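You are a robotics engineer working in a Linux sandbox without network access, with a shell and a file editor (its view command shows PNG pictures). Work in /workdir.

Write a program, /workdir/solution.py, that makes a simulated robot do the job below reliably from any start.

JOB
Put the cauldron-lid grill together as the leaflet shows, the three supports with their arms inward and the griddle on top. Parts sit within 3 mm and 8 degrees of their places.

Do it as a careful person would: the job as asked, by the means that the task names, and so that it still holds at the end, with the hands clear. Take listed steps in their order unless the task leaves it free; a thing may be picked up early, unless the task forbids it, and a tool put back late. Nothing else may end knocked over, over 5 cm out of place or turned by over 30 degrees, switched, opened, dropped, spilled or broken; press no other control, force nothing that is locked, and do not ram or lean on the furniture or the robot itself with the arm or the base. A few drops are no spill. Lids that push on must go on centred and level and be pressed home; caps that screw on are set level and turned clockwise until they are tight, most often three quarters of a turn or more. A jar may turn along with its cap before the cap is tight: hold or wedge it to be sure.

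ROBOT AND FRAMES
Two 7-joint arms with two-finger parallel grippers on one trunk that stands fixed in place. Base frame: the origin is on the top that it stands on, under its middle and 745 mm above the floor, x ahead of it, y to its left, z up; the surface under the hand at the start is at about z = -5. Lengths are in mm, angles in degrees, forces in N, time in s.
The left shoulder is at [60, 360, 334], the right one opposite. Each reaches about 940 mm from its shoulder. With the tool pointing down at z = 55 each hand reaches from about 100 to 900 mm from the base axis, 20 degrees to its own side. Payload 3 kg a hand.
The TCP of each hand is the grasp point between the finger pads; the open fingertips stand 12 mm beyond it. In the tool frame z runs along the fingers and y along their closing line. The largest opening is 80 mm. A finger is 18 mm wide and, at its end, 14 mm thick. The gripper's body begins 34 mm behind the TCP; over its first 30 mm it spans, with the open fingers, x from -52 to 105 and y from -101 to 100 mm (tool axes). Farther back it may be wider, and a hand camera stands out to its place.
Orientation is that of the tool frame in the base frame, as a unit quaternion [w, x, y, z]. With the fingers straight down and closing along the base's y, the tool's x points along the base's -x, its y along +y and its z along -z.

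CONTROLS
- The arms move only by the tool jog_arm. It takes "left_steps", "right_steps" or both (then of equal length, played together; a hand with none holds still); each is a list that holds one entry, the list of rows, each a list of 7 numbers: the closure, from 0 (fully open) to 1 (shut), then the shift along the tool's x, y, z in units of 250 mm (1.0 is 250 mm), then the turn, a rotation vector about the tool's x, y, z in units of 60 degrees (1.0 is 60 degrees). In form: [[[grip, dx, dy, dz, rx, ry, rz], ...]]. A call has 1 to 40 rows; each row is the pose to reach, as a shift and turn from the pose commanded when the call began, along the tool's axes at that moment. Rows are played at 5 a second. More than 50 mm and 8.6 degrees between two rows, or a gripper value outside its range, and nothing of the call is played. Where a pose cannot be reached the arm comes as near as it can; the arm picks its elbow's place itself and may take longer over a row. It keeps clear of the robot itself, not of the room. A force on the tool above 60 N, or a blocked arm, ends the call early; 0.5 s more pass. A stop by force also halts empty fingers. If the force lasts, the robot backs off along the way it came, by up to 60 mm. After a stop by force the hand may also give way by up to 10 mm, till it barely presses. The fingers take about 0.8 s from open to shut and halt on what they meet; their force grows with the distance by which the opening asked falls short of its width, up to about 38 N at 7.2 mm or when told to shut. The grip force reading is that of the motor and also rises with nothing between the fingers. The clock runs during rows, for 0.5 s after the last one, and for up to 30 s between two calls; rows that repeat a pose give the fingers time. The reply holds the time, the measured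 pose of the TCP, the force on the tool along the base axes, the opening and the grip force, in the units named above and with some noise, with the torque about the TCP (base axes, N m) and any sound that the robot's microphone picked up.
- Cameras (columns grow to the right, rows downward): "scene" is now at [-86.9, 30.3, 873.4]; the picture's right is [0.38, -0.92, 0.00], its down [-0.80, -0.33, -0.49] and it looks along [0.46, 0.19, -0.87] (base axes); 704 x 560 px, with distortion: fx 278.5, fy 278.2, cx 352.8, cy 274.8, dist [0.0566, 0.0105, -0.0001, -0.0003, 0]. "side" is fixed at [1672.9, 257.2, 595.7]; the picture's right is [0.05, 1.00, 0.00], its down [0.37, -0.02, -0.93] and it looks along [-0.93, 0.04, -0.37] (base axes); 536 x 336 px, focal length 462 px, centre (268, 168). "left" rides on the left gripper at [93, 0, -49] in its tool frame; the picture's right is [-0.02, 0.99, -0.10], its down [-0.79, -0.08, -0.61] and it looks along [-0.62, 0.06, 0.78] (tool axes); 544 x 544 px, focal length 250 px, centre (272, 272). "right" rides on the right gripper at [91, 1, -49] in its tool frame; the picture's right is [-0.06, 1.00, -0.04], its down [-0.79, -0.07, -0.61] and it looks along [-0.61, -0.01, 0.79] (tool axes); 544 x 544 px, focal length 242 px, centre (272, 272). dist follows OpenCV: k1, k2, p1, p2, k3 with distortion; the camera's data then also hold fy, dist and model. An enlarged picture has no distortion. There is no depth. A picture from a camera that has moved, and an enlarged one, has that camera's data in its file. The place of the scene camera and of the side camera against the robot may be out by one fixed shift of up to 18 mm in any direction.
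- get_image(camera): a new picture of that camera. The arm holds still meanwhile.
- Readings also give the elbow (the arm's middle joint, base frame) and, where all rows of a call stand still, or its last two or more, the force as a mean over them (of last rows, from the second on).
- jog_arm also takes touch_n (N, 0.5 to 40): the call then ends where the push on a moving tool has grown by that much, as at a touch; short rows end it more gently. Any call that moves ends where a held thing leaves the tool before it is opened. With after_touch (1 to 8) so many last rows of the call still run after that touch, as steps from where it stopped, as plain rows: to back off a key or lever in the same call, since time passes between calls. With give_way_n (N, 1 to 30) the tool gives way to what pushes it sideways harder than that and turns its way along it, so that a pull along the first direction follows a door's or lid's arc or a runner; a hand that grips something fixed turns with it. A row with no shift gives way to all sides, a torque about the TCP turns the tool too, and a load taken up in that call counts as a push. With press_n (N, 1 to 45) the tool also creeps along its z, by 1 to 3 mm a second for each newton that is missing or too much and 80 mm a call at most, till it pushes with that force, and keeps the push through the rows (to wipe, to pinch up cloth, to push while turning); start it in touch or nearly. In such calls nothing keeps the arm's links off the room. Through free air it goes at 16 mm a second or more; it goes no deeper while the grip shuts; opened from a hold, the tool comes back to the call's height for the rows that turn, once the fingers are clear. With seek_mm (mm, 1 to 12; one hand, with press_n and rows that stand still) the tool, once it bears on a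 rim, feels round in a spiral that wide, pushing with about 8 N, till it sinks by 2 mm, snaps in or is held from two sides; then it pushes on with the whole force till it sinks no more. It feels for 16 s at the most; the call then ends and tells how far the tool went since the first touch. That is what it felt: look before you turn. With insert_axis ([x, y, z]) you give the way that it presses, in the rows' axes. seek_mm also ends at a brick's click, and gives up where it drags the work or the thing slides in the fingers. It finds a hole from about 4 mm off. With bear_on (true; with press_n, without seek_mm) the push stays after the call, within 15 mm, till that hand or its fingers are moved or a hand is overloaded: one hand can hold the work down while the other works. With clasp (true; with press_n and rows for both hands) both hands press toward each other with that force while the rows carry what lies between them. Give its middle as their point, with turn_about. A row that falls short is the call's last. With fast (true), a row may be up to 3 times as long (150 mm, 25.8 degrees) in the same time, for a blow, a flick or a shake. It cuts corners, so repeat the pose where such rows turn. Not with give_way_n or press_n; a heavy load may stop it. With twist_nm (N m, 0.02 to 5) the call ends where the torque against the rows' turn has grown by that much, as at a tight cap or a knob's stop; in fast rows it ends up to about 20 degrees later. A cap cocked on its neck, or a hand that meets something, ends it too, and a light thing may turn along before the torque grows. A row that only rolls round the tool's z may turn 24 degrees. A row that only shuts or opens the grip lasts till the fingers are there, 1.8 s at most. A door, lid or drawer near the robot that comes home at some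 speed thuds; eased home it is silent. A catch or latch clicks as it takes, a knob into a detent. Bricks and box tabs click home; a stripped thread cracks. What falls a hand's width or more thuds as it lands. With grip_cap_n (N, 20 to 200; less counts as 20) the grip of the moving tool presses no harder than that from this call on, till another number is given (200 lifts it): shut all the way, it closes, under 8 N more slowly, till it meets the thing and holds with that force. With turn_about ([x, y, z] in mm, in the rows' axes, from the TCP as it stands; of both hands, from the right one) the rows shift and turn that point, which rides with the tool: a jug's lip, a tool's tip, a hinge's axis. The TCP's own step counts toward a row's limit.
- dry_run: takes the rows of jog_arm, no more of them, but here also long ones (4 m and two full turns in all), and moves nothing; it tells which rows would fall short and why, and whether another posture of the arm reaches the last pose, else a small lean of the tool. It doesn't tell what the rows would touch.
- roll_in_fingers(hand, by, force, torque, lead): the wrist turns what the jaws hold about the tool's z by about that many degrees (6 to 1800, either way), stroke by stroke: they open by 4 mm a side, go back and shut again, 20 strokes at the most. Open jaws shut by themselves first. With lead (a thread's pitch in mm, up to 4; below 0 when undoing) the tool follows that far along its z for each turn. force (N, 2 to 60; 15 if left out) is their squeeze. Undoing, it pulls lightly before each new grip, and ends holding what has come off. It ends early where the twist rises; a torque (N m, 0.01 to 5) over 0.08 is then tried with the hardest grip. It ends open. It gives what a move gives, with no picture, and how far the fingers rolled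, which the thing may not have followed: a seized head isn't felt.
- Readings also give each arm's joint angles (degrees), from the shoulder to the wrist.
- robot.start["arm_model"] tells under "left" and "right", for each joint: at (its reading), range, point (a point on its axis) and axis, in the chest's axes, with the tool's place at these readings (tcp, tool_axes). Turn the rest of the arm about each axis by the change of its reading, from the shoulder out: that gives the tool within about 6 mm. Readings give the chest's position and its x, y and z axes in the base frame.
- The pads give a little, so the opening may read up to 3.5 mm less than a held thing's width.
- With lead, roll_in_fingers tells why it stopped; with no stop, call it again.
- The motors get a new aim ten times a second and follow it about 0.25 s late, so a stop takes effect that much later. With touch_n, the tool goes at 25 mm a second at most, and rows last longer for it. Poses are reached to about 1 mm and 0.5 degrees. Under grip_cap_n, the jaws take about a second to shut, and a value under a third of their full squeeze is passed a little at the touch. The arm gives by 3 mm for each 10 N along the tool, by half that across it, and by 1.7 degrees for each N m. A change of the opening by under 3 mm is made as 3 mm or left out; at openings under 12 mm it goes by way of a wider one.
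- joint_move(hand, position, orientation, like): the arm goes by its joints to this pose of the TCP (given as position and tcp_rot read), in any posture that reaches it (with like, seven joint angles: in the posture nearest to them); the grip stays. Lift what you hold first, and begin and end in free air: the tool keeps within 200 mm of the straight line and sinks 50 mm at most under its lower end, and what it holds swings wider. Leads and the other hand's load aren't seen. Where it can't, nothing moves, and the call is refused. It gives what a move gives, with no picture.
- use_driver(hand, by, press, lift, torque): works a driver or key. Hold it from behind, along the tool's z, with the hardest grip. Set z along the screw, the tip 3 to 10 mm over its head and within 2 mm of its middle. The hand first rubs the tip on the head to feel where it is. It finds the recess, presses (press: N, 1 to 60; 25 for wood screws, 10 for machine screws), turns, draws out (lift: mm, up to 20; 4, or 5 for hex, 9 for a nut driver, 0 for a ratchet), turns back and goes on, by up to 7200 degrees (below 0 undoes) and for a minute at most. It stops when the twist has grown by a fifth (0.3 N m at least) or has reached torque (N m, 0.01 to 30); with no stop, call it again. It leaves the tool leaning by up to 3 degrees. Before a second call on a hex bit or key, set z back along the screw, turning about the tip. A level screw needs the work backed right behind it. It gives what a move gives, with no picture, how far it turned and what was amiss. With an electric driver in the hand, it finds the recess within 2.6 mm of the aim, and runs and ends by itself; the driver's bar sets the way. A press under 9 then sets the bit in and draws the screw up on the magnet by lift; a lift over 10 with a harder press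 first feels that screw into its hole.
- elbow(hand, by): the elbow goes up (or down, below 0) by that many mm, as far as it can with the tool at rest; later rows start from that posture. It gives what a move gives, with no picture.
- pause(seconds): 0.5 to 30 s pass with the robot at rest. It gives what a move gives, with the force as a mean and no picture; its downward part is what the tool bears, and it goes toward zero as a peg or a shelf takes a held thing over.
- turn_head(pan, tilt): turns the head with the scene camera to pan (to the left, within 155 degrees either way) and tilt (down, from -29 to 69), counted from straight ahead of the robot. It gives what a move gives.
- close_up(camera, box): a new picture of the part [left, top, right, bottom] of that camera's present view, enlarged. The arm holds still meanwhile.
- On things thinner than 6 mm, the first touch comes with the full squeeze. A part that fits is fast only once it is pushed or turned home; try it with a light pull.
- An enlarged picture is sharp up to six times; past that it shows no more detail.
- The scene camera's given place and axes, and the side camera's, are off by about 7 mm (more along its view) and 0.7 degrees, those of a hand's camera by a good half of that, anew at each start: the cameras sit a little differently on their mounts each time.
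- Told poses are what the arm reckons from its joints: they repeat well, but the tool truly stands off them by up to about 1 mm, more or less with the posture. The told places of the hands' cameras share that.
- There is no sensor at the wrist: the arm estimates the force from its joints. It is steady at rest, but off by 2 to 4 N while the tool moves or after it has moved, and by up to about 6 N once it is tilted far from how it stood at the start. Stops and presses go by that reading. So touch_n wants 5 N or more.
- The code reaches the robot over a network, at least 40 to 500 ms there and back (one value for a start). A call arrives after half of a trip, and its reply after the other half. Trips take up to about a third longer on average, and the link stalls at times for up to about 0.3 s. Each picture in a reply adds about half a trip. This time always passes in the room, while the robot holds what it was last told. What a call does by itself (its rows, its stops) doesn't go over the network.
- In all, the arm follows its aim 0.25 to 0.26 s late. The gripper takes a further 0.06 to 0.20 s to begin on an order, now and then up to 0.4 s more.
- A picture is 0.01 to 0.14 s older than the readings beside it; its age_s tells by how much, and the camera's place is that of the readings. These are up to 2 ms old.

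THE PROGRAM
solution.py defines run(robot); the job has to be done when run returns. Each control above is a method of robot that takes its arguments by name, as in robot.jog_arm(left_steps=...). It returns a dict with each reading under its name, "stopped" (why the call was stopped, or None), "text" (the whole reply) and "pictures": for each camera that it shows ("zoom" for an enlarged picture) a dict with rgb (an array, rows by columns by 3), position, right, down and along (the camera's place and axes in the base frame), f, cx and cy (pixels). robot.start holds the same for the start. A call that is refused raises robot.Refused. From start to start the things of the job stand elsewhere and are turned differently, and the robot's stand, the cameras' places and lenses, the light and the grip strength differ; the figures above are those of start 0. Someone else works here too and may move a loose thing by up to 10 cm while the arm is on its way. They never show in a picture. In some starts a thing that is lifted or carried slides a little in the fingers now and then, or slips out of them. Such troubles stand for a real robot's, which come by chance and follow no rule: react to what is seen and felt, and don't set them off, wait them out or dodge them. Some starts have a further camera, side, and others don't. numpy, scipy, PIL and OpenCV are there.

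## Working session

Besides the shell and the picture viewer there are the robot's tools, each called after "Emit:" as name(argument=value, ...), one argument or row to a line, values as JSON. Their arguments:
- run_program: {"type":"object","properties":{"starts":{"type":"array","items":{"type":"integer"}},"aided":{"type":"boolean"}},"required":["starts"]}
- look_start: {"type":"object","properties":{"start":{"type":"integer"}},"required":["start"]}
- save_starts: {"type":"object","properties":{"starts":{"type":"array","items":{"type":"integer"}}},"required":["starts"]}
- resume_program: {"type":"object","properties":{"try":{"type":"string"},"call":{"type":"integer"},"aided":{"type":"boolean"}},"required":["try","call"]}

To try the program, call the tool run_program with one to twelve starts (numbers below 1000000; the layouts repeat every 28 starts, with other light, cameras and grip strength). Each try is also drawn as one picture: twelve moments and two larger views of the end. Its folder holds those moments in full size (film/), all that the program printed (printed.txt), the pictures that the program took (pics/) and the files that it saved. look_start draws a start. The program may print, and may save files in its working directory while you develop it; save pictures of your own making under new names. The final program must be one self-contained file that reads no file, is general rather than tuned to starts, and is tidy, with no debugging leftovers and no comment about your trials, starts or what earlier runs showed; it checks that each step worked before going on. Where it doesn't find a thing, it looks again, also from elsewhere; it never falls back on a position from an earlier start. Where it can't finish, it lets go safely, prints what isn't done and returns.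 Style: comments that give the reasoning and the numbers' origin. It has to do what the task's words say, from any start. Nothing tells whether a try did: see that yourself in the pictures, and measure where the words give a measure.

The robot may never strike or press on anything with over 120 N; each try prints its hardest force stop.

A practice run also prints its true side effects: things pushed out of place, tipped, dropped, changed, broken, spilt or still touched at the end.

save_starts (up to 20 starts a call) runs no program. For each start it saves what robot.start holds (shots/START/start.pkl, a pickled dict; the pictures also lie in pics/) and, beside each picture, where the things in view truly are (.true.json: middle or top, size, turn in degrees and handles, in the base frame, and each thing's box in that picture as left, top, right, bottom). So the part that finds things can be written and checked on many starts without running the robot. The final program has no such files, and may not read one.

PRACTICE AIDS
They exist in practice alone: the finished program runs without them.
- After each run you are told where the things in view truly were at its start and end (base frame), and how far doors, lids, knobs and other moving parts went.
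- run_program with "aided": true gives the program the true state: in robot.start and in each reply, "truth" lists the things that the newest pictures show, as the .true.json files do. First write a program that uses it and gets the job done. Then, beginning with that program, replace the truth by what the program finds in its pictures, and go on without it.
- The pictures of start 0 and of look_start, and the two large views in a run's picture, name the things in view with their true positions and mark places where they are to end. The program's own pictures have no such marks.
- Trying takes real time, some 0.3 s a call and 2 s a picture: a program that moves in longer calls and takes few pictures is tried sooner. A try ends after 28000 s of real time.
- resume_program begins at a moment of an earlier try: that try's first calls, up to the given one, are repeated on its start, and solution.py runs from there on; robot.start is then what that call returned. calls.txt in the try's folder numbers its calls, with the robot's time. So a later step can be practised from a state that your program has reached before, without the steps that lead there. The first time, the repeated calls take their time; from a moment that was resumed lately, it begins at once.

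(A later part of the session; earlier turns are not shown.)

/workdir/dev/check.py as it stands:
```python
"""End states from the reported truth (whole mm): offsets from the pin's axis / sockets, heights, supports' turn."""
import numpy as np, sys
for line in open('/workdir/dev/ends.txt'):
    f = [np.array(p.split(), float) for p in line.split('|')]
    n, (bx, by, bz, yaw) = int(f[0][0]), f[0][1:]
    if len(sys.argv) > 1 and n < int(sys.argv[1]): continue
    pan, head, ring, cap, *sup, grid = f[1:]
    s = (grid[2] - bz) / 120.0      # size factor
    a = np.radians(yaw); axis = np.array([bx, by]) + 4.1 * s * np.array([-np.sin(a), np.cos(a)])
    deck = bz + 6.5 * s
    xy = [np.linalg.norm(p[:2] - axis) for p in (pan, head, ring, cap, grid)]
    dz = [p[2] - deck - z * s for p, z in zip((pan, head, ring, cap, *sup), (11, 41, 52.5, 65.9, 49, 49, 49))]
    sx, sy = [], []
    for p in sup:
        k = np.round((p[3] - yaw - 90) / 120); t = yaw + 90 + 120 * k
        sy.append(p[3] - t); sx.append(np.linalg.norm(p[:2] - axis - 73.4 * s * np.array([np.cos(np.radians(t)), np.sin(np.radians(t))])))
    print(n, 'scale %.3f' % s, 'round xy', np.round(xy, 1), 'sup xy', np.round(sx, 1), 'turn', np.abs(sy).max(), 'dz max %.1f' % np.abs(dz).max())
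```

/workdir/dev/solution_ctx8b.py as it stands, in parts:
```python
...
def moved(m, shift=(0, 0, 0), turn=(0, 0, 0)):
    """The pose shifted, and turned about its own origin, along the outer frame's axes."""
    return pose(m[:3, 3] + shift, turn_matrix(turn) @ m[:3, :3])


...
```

Emit:
run_program(
  starts=[318,319,322,323,325,327,330,333],
)

```text
start 318: the program ran to its end; ended at 987 s after 519 calls; force stops 0; side effects: none; picture: runs/041_start318/film.png
truly, at the start (base frame, mm): grill body middle [368.0, -289.0, 38.0], turned -42.0 degrees; drip pan middle [155.0, -35.0, 16.0], turned 71.0 degrees; burner head middle [589.0, -151.0, 27.0], turned -142.0 degrees; flame ring middle [559.0, -316.0, 13.0], turned 164.0 degrees; burner cap middle [670.0, -501.0, 13.0], turned -151.0 degrees; lid support middle [236.0, 68.0, 52.0], turned 56.0 degrees; lid support middle [280.0, 39.0, 52.0], turned 56.0 degrees; lid support middle [323.0, 10.0, 52.0], turned 56.0 degrees; cauldron lid griddle middle [714.0, -292.0, 31.0], turned -108.0 degrees; grill leaflet middle [767.0, -92.0, 127.0], turned -35.0 degrees; burner parts board middle [629.0, -336.0, 2.0], turned -31.0 degrees; grill parts board middle [233.0, -31.0, 9.0], turned -34.0 degrees
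truly, at the end (base frame, mm): grill body middle [368.0, -289.0, 38.0], turned -42.0 degrees; drip pan middle [371.0, -287.0, 54.0], turned 104.0 degrees; burner head middle [370.0, -285.0, 83.0], turned 158.0 degrees; flame ring middle [370.0, -285.0, 94.0], turned 168.0 degrees; burner cap middle [370.0, -285.0, 106.0], turned -178.0 degrees; lid support middle [393.0, -352.0, 90.0], turned -72.0 degrees; lid support middle [417.0, -233.0, 90.0], turned 48.0 degrees; lid support middle [303.0, -271.0, 90.0], turned 168.0 degrees; cauldron lid griddle middle [370.0, -286.0, 152.0], turned -75.0 degrees
Trying again: the left hand did not arrive (it fell short).
The grill is together.

start 319: the program ran to its end; ended at 987 s after 585 calls; force stops 0; side effects: none; picture: runs/041_start319/film.png
truly, at the start (base frame, mm): grill body middle [485.0, -139.0, 33.0], turned -5.0 degrees; drip pan middle [190.0, -106.0, 10.0], turned 173.0 degrees; burner head middle [660.0, -204.0, 25.0], turned 155.0 degrees; flame ring middle [678.0, -99.0, 8.0], turned 85.0 degrees; burner cap middle [722.0, 16.0, 8.0], turned 171.0 degrees; lid support middle [272.0, 106.0, 47.0], turned 65.0 degrees; lid support middle [319.0, 84.0, 47.0], turned 65.0 degrees; lid support middle [366.0, 61.0, 47.0], turned 65.0 degrees; cauldron lid griddle middle [843.0, -100.0, 26.0], turned 20.0 degrees; grill leaflet middle [802.0, 161.0, 125.0], turned -9.0 degrees; burner parts board middle [761.0, -118.0, -3.0], turned -11.0 degrees
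truly, at the end (base frame, mm): grill body middle [486.0, -140.0, 33.0], turned -5.0 degrees; drip pan middle [486.0, -136.0, 49.0], turned -136.0 degrees; burner head middle [486.0, -137.0, 78.0], turned 164.0 degrees; flame ring middle [486.0, -137.0, 88.0], turned 90.0 degrees; burner cap middle [486.0, -137.0, 101.0], turned 170.0 degrees; lid support middle [543.0, -176.0, 85.0], turned -35.0 degrees; lid support middle [493.0, -67.0, 85.0], turned 85.0 degrees; lid support middle [424.0, -165.0, 85.0], turned -155.0 degrees; cauldron lid griddle middle [487.0, -135.0, 147.0], turned 59.0 degrees
Trying again: the burner head has moved.
Trying again: the burner head is not in the fingers.
The grill is together.

start 322: the program ran to its end; ended at 1056 s after 550 calls; force stops 0; side effects: none; picture: runs/041_start322/film.png
truly, at the start (base frame, mm): grill body middle [376.0, -204.0, 35.0], turned -38.0 degrees; drip pan middle [134.0, -110.0, 12.0], turned -114.0 degrees; burner head middle [414.0, -375.0, 22.0], turned -131.0 degrees; flame ring middle [579.0, -426.0, 7.0], turned 178.0 degrees; burner cap middle [607.0, -509.0, 7.0], turned -13.0 degrees; lid support middle [212.0, 59.0, 50.0], turned 52.0 degrees; lid support middle [256.0, 24.0, 50.0], turned 52.0 degrees; lid support middle [300.0, -10.0, 50.0], turned 52.0 degrees; cauldron lid griddle middle [680.0, -308.0, 27.0], turned -45.0 degrees; grill leaflet middle [741.0, -71.0, 115.0], turned -39.0 degrees; burner parts board middle [599.0, -345.0, -5.0], turned -36.0 degrees
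truly, at the end (base frame, mm): grill body middle [376.0, -204.0, 35.0], turned -38.0 degrees; drip pan middle [379.0, -200.0, 52.0], turned -83.0 degrees; burner head middle [379.0, -201.0, 83.0], turned -121.0 degrees; flame ring middle [379.0, -201.0, 95.0], turned -70.0 degrees; burner cap middle [378.0, -201.0, 108.0], turned 10.0 degrees; lid support middle [305.0, -190.0, 91.0], turned 172.0 degrees; lid support middle [406.0, -270.0, 91.0], turned -68.0 degrees; lid support middle [425.0, -142.0, 91.0], turned 52.0 degrees; cauldron lid griddle middle [378.0, -200.0, 157.0], turned 37.0 degrees
Trying again: the burner cap is not in the fingers.
The grill is together.

start 323: the program ran to its end; ended at 858 s after 527 calls; force stops 0; side effects: none; picture: runs/041_start323/film.png
truly, at the start (base frame, mm): grill body middle [416.0, 146.0, 40.0], turned 36.0 degrees; drip pan middle [328.0, -83.0, 17.0], turned 142.0 degrees; burner head middle [565.0, 207.0, 30.0], turned 52.0 degrees; flame ring middle [716.0, 372.0, 11.0], turned 2.0 degrees; burner cap middle [749.0, 304.0, 12.0], turned -2.0 degrees; lid support middle [121.0, 44.0, 55.0], turned 127.0 degrees; lid support middle [166.0, 78.0, 55.0], turned 127.0 degrees; lid support middle [211.0, 112.0, 55.0], turned 127.0 degrees; cauldron lid griddle middle [551.0, 385.0, 31.0], turned -115.0 degrees; grill leaflet middle [391.0, 525.0, 124.0], turned 36.0 degrees; burner parts board middle [609.0, 324.0, 0.0], turned 33.0 degrees
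truly, at the end (base frame, mm): grill body middle [416.0, 146.0, 40.0], turned 36.0 degrees; drip pan middle [413.0, 150.0, 58.0], turned 149.0 degrees; burner head middle [414.0, 149.0, 88.0], turned 43.0 degrees; flame ring middle [415.0, 149.0, 100.0], turned -31.0 degrees; burner cap middle [414.0, 149.0, 114.0], turned -31.0 degrees; lid support middle [384.0, 81.0, 96.0], turned -113.0 degrees; lid support middle [488.0, 158.0, 96.0], turned 6.0 degrees; lid support middle [370.0, 210.0, 96.0], turned 127.0 degrees; cauldron lid griddle middle [414.0, 150.0, 163.0], turned -153.0 degrees
The grill is together.

start 325: the program ran to its end; ended at 862 s after 563 calls; force stops 0; side effects: none; picture: runs/041_start325/film.png
truly, at the start (base frame, mm): grill body middle [523.0, 99.0, 37.0], turned 3.0 degrees; drip pan middle [253.0, -44.0, 15.0], turned -127.0 degrees; burner head middle [596.0, 275.0, 24.0], turned 54.0 degrees; flame ring middle [758.0, 61.0, 11.0], turned -61.0 degrees; burner cap middle [850.0, 93.0, 12.0], turned 127.0 degrees; lid support middle [159.0, 151.0, 51.0], turned 105.0 degrees; lid support middle [210.0, 164.0, 51.0], turned 105.0 degrees; lid support middle [261.0, 178.0, 51.0], turned 105.0 degrees; cauldron lid griddle middle [817.0, 254.0, 30.0], turned -116.0 degrees; grill leaflet middle [654.0, 456.0, 118.0], turned 16.0 degrees
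truly, at the end (base frame, mm): grill body middle [523.0, 99.0, 37.0], turned 3.0 degrees; drip pan middle [523.0, 103.0, 53.0], turned -94.0 degrees; burner head middle [522.0, 104.0, 82.0], turned 43.0 degrees; flame ring middle [522.0, 104.0, 93.0], turned -79.0 degrees; burner cap middle [522.0, 104.0, 106.0], turned 115.0 degrees; lid support middle [463.0, 65.0, 90.0], turned -147.0 degrees; lid support middle [519.0, 174.0, 90.0], turned 93.0 degrees; lid support middle [586.0, 72.0, 90.0], turned -27.0 degrees; cauldron lid griddle middle [524.0, 104.0, 153.0], turned -143.0 degrees
Trying again: the flame ring has moved.
The grill is together.

start 327: the program ran to its end; ended at 817 s after 521 calls; force stops 0; side effects: none; picture: runs/041_start327/film.png
truly, at the start (base frame, mm): grill body middle [489.0, 94.0, 35.0], turned 10.0 degrees; drip pan middle [277.0, -12.0, 12.0], turned 166.0 degrees; burner head middle [686.0, 57.0, 25.0], turned -119.0 degrees; flame ring middle [784.0, 77.0, 7.0], turned -91.0 degrees; burner cap middle [889.0, 125.0, 3.0], turned -169.0 degrees; lid support middle [159.0, 105.0, 50.0], turned 106.0 degrees; lid support middle [212.0, 120.0, 50.0], turned 106.0 degrees; lid support middle [266.0, 136.0, 50.0], turned 106.0 degrees; cauldron lid griddle middle [788.0, 289.0, 26.0], turned 143.0 degrees; grill leaflet middle [645.0, 447.0, 116.0], turned 14.0 degrees; burner parts board middle [743.0, 174.0, -5.0], turned 14.0 degrees
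truly, at the end (base frame, mm): grill body middle [489.0, 94.0, 35.0], turned 10.0 degrees; drip pan middle [489.0, 99.0, 52.0], turned 145.0 degrees; burner head middle [489.0, 98.0, 83.0], turned -110.0 degrees; flame ring middle [489.0, 98.0, 94.0], turned -107.0 degrees; burner cap middle [488.0, 98.0, 108.0], turned -145.0 degrees; lid support middle [558.0, 72.0, 91.0], turned -20.0 degrees; lid support middle [476.0, 171.0, 91.0], turned 100.0 degrees; lid support middle [432.0, 51.0, 90.0], turned -140.0 degrees; cauldron lid griddle middle [488.0, 98.0, 157.0], turned 121.0 degrees
The grill is together.

start 330: the program ran to its end; ended at 800 s after 533 calls; force stops 0; side effects: none; picture: runs/041_start330/film.png
truly, at the start (base frame, mm): grill body middle [510.0, 120.0, 37.0], turned -174.0 degrees; drip pan middle [798.0, 253.0, 13.0], turned 157.0 degrees; burner head middle [289.0, 161.0, 27.0], turned 54.0 degrees; flame ring middle [214.0, 158.0, 8.0], turned 99.0 degrees; burner cap middle [145.0, 94.0, 8.0], turned -141.0 degrees; lid support middle [871.0, 89.0, 53.0], turned -80.0 degrees; lid support middle [813.0, 79.0, 53.0], turned -80.0 degrees; lid support middle [756.0, 68.0, 53.0], turned -80.0 degrees; cauldron lid griddle middle [257.0, -10.0, 28.0], turned 176.0 degrees; grill leaflet middle [419.0, -205.0, 113.0], turned -164.0 degrees; grill parts board middle [797.0, 171.0, 4.0], turned -170.0 degrees
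truly, at the end (base frame, mm): grill body middle [510.0, 120.0, 37.0], turned -174.0 degrees; drip pan middle [509.0, 116.0, 56.0], turned 133.0 degrees; burner head middle [510.0, 116.0, 87.0], turned 29.0 degrees; flame ring middle [510.0, 116.0, 100.0], turned 60.0 degrees; burner cap middle [510.0, 116.0, 114.0], turned 166.0 degrees; lid support middle [574.0, 162.0, 96.0], turned 36.0 degrees; lid support middle [439.0, 148.0, 96.0], turned 156.0 degrees; lid support middle [517.0, 38.0, 96.0], turned -84.0 degrees; cauldron lid griddle middle [511.0, 117.0, 165.0], turned -148.0 degrees
The grill is together.

start 333: the program ran to its end; ended at 837 s after 532 calls; force stops 0; side effects: none; picture: runs/041_start333/film.png
truly, at the start (base frame, mm): grill body middle [367.0, 218.0, 40.0], turned 31.0 degrees; drip pan middle [211.0, 66.0, 18.0], turned -87.0 degrees; burner head middle [579.0, 245.0, 33.0], turned 56.0 degrees; flame ring middle [532.0, 308.0, 15.0], turned -178.0 degrees; burner cap middle [717.0, 315.0, 12.0], turned 148.0 degrees; lid support middle [47.0, 145.0, 54.0], turned 127.0 degrees; lid support middle [89.0, 177.0, 54.0], turned 127.0 degrees; lid support middle [132.0, 209.0, 54.0], turned 127.0 degrees; cauldron lid griddle middle [572.0, 470.0, 34.0], turned -19.0 degrees; grill leaflet middle [401.0, 619.0, 130.0], turned 34.0 degrees; burner parts board middle [576.0, 384.0, 3.0], turned 41.0 degrees
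truly, at the end (base frame, mm): grill body middle [367.0, 218.0, 40.0], turned 31.0 degrees; drip pan middle [364.0, 222.0, 57.0], turned -102.0 degrees; burner head middle [365.0, 221.0, 86.0], turned 72.0 degrees; flame ring middle [365.0, 221.0, 97.0], turned -161.0 degrees; burner cap middle [365.0, 221.0, 110.0], turned -2.0 degrees; lid support middle [330.0, 159.0, 94.0], turned -119.0 degrees; lid support middle [329.0, 282.0, 94.0], turned 121.0 degrees; lid support middle [436.0, 222.0, 94.0], turned 1.0 degrees; cauldron lid griddle middle [365.0, 221.0, 157.0], turned -63.0 degrees
The grill is together.
```

```bash
cd /workdir
cat >> dev/ends.txt <<'E'
318 368 -289 38 -42 | 371 -287 54 | 370 -285 83 | 370 -285 94 | 370 -285 106 | 393 -352 90 -72 | 417 -233 90 48 | 303 -271 90 168 | 370 -286 152
319 486 -140 33 -5 | 486 -136 49 | 486 -137 78 | 486 -137 88 | 486 -137 101 | 543 -176 85 -35 | 493 -67 85 85 | 424 -165 85 -155 | 487 -135 147
322 376 -204 35 -38 | 379 -200 52 | 379 -201 83 | 379 -201 95 | 378 -201 108 | 305 -190 91 172 | 406 -270 91 -68 | 425 -142 91 52 | 378 -200 157
323 416 146 40 36 | 413 150 58 | 414 149 88 | 415 149 100 | 414 149 114 | 384 81 96 -113 | 488 158 96 6 | 370 210 96 127 | 414 150 163
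325 523 99 37 3 | 523 103 53 | 522 104 82 | 522 104 93 | 522 104 106 | 463 65 90 -147 | 519 174 90 93 | 586 72 90 -27 | 524 104 153
327 489 94 35 10 | 489 99 52 | 489 98 83 | 489 98 94 | 488 98 108 | 558 72 91 -20 | 476 171 91 100 | 432 51 90 -140 | 488 98 157
330 510 120 37 -174 | 509 116 56 | 510 116 87 | 510 116 100 | 510 116 114 | 574 162 96 36 | 439 148 96 156 | 517 38 96 -84 | 511 117 165
333 367 218 40 31 | 364 222 57 | 365 221 86 | 365 221 97 | 365 221 110 | 330 159 94 -119 | 329 282 94 121 | 436 222 94 1 | 365 221 157
E
python3 dev/check.py 318; cmp solution.py dev/solution_ctx8b.py && cmp solution.py runs/041_start333/solution.py && echo same-file
grep -n -i -E "open\(|pickle|truth|imwrite|debug|trial|start [0-9]|TODO" solution.py
for r in 040_start309 040_start310 040_start311 041_start319 041_start322; do echo -n "$r: "; grep -B7 pause runs/$r/calls.txt | awk '{printf "%s ", ($1=="--")?"||":$2":"substr($4,1,3)} END{print ""}'; done
```

```text
318 scale 0.950 round xy [1.  1.3 1.3 1.3 0.6] sup xy [0.9 1.3 0.9] turn 0.0 dz max 0.8
319 scale 0.950 round xy [0.4 0.9 0.9 0.9 1.3] sup xy [0.5 0.7 1. ] turn 0.0 dz max 1.0
322 scale 1.017 round xy [0.8 0.5 0.5 0.6 0.9] sup xy [0.5 0.5 0.5] turn 0.0 dz max 0.8
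323 scale 1.025 round xy [0.8 0.6 1.5 0.6 0.8] sup xy [1.1 0.8 0.7] turn 1.0 dz max 0.9
325 scale 0.967 round xy [0.2 1.3 1.3 1.3 1.6] sup xy [0.7 0.2 1.3] turn 0.0 dz max 1.0
327 scale 1.017 round xy [1.2 0.7 0.7 0.3 0.3] sup xy [0.7 0.9 1.2] turn 0.0 dz max 1.4
330 scale 1.067 round xy [1.5 0.6 0.6 0.6 1.5] sup xy [0.4 0.5 1.7] turn 0.0 dz max 0.7
333 scale 0.975 round xy [1.1 0.4 0.4 0.4 0.4] sup xy [0.3 1.2 0.8] turn 0.0 dz max 0.6
same-file
040_start309: 457.4:jog 457.7:clo 459.2:jog 461.8:jog 463.5:jog 465.3:jog 466.6:jog 468.3:pau || 503.6:jog 508.0:jog 508.2:clo 509.8:jog 512.6:jog 514.4:jog 516.5:jog 518.3:pau 
040_start310: 396.2:jog 400.4:jog 400.5:clo 401.8:jog 404.2:jog 405.7:jog 407.4:jog 408.9:pau 
040_start311: 328.4:jog 328.9:clo 330.8:jog 333.5:jog 335.6:jog 337.5:jog 339.4:jog 341.3:pau || 385.1:jog 385.6:clo 387.4:jog 390.2:jog 392.2:jog 394.2:jog 395.9:jog 397.9:pau 
041_start319: 368.9:jog 373.2:jog 373.4:clo 374.9:jog 377.7:jog 379.5:jog 381.3:jog 383.0:pau 
041_start322: 512.5:jog 517.0:jog 517.5:clo 519.4:jog 522.1:jog 524.1:jog 526.3:jog 528.2:pau 
```

View /workdir/runs/041_start318/film.png

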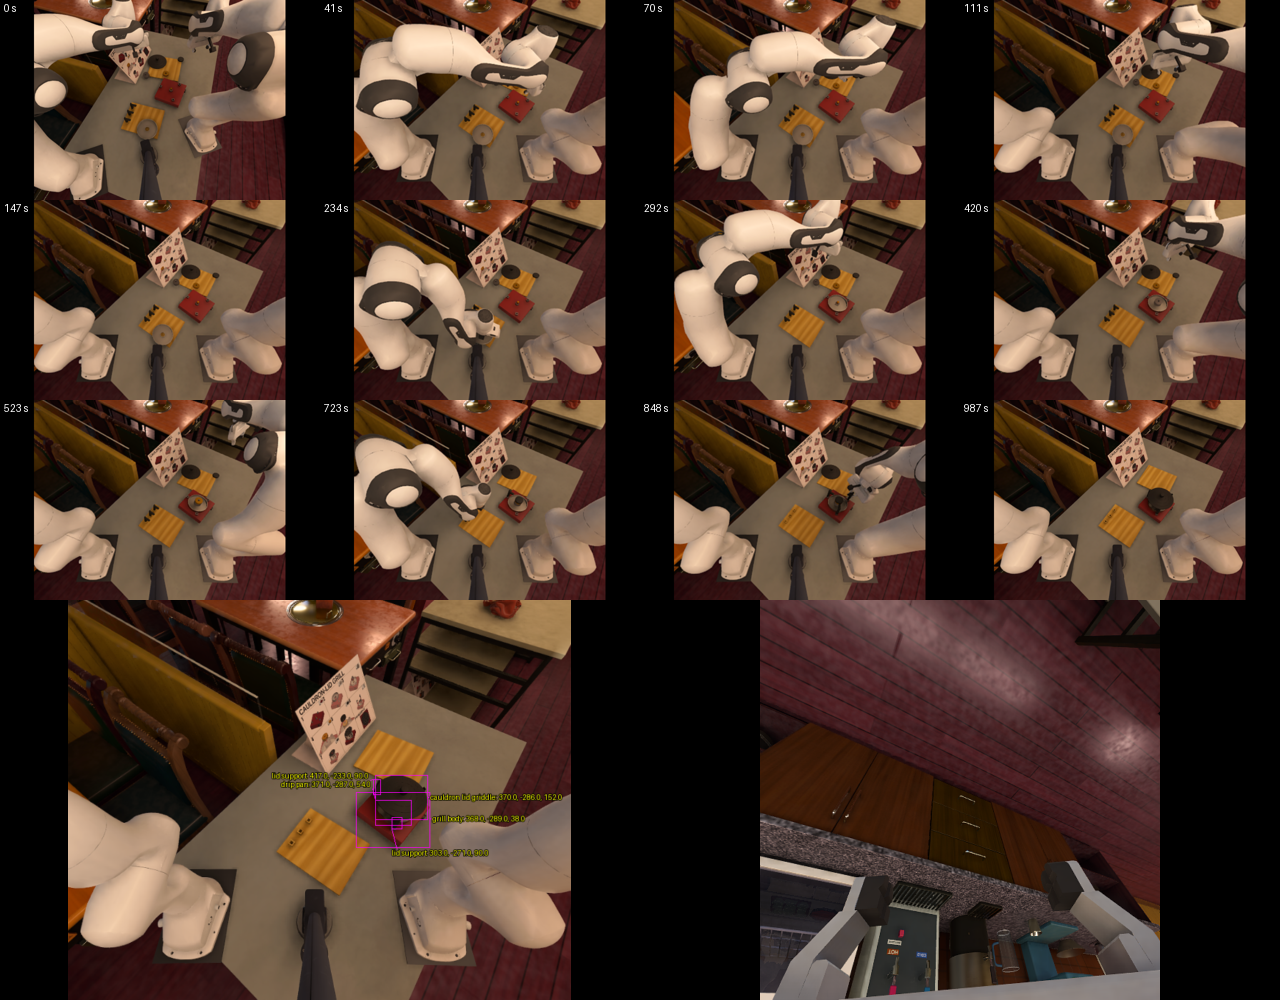

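```bash
cd /workdir && cmp solution.py runs/040_start308/solution.py && cmp solution.py runs/041_start333/solution.py && echo "same as tested" && python3 -m py_compile solution.py && wc -l solution.py && cat runs/04[01]_start*/printed.txt | sort | uniq -c
```

```text
same as tested
1774 solution.py
     16 The grill is together.
      1 Trying again: the burner cap has moved.
      4 Trying again: the burner cap is not in the fingers.
      1 Trying again: the burner head has moved.
      3 Trying again: the burner head is not in the fingers.
      1 Trying again: the flame ring has moved.
      1 Trying again: the left hand did not arrive (it fell short).
```

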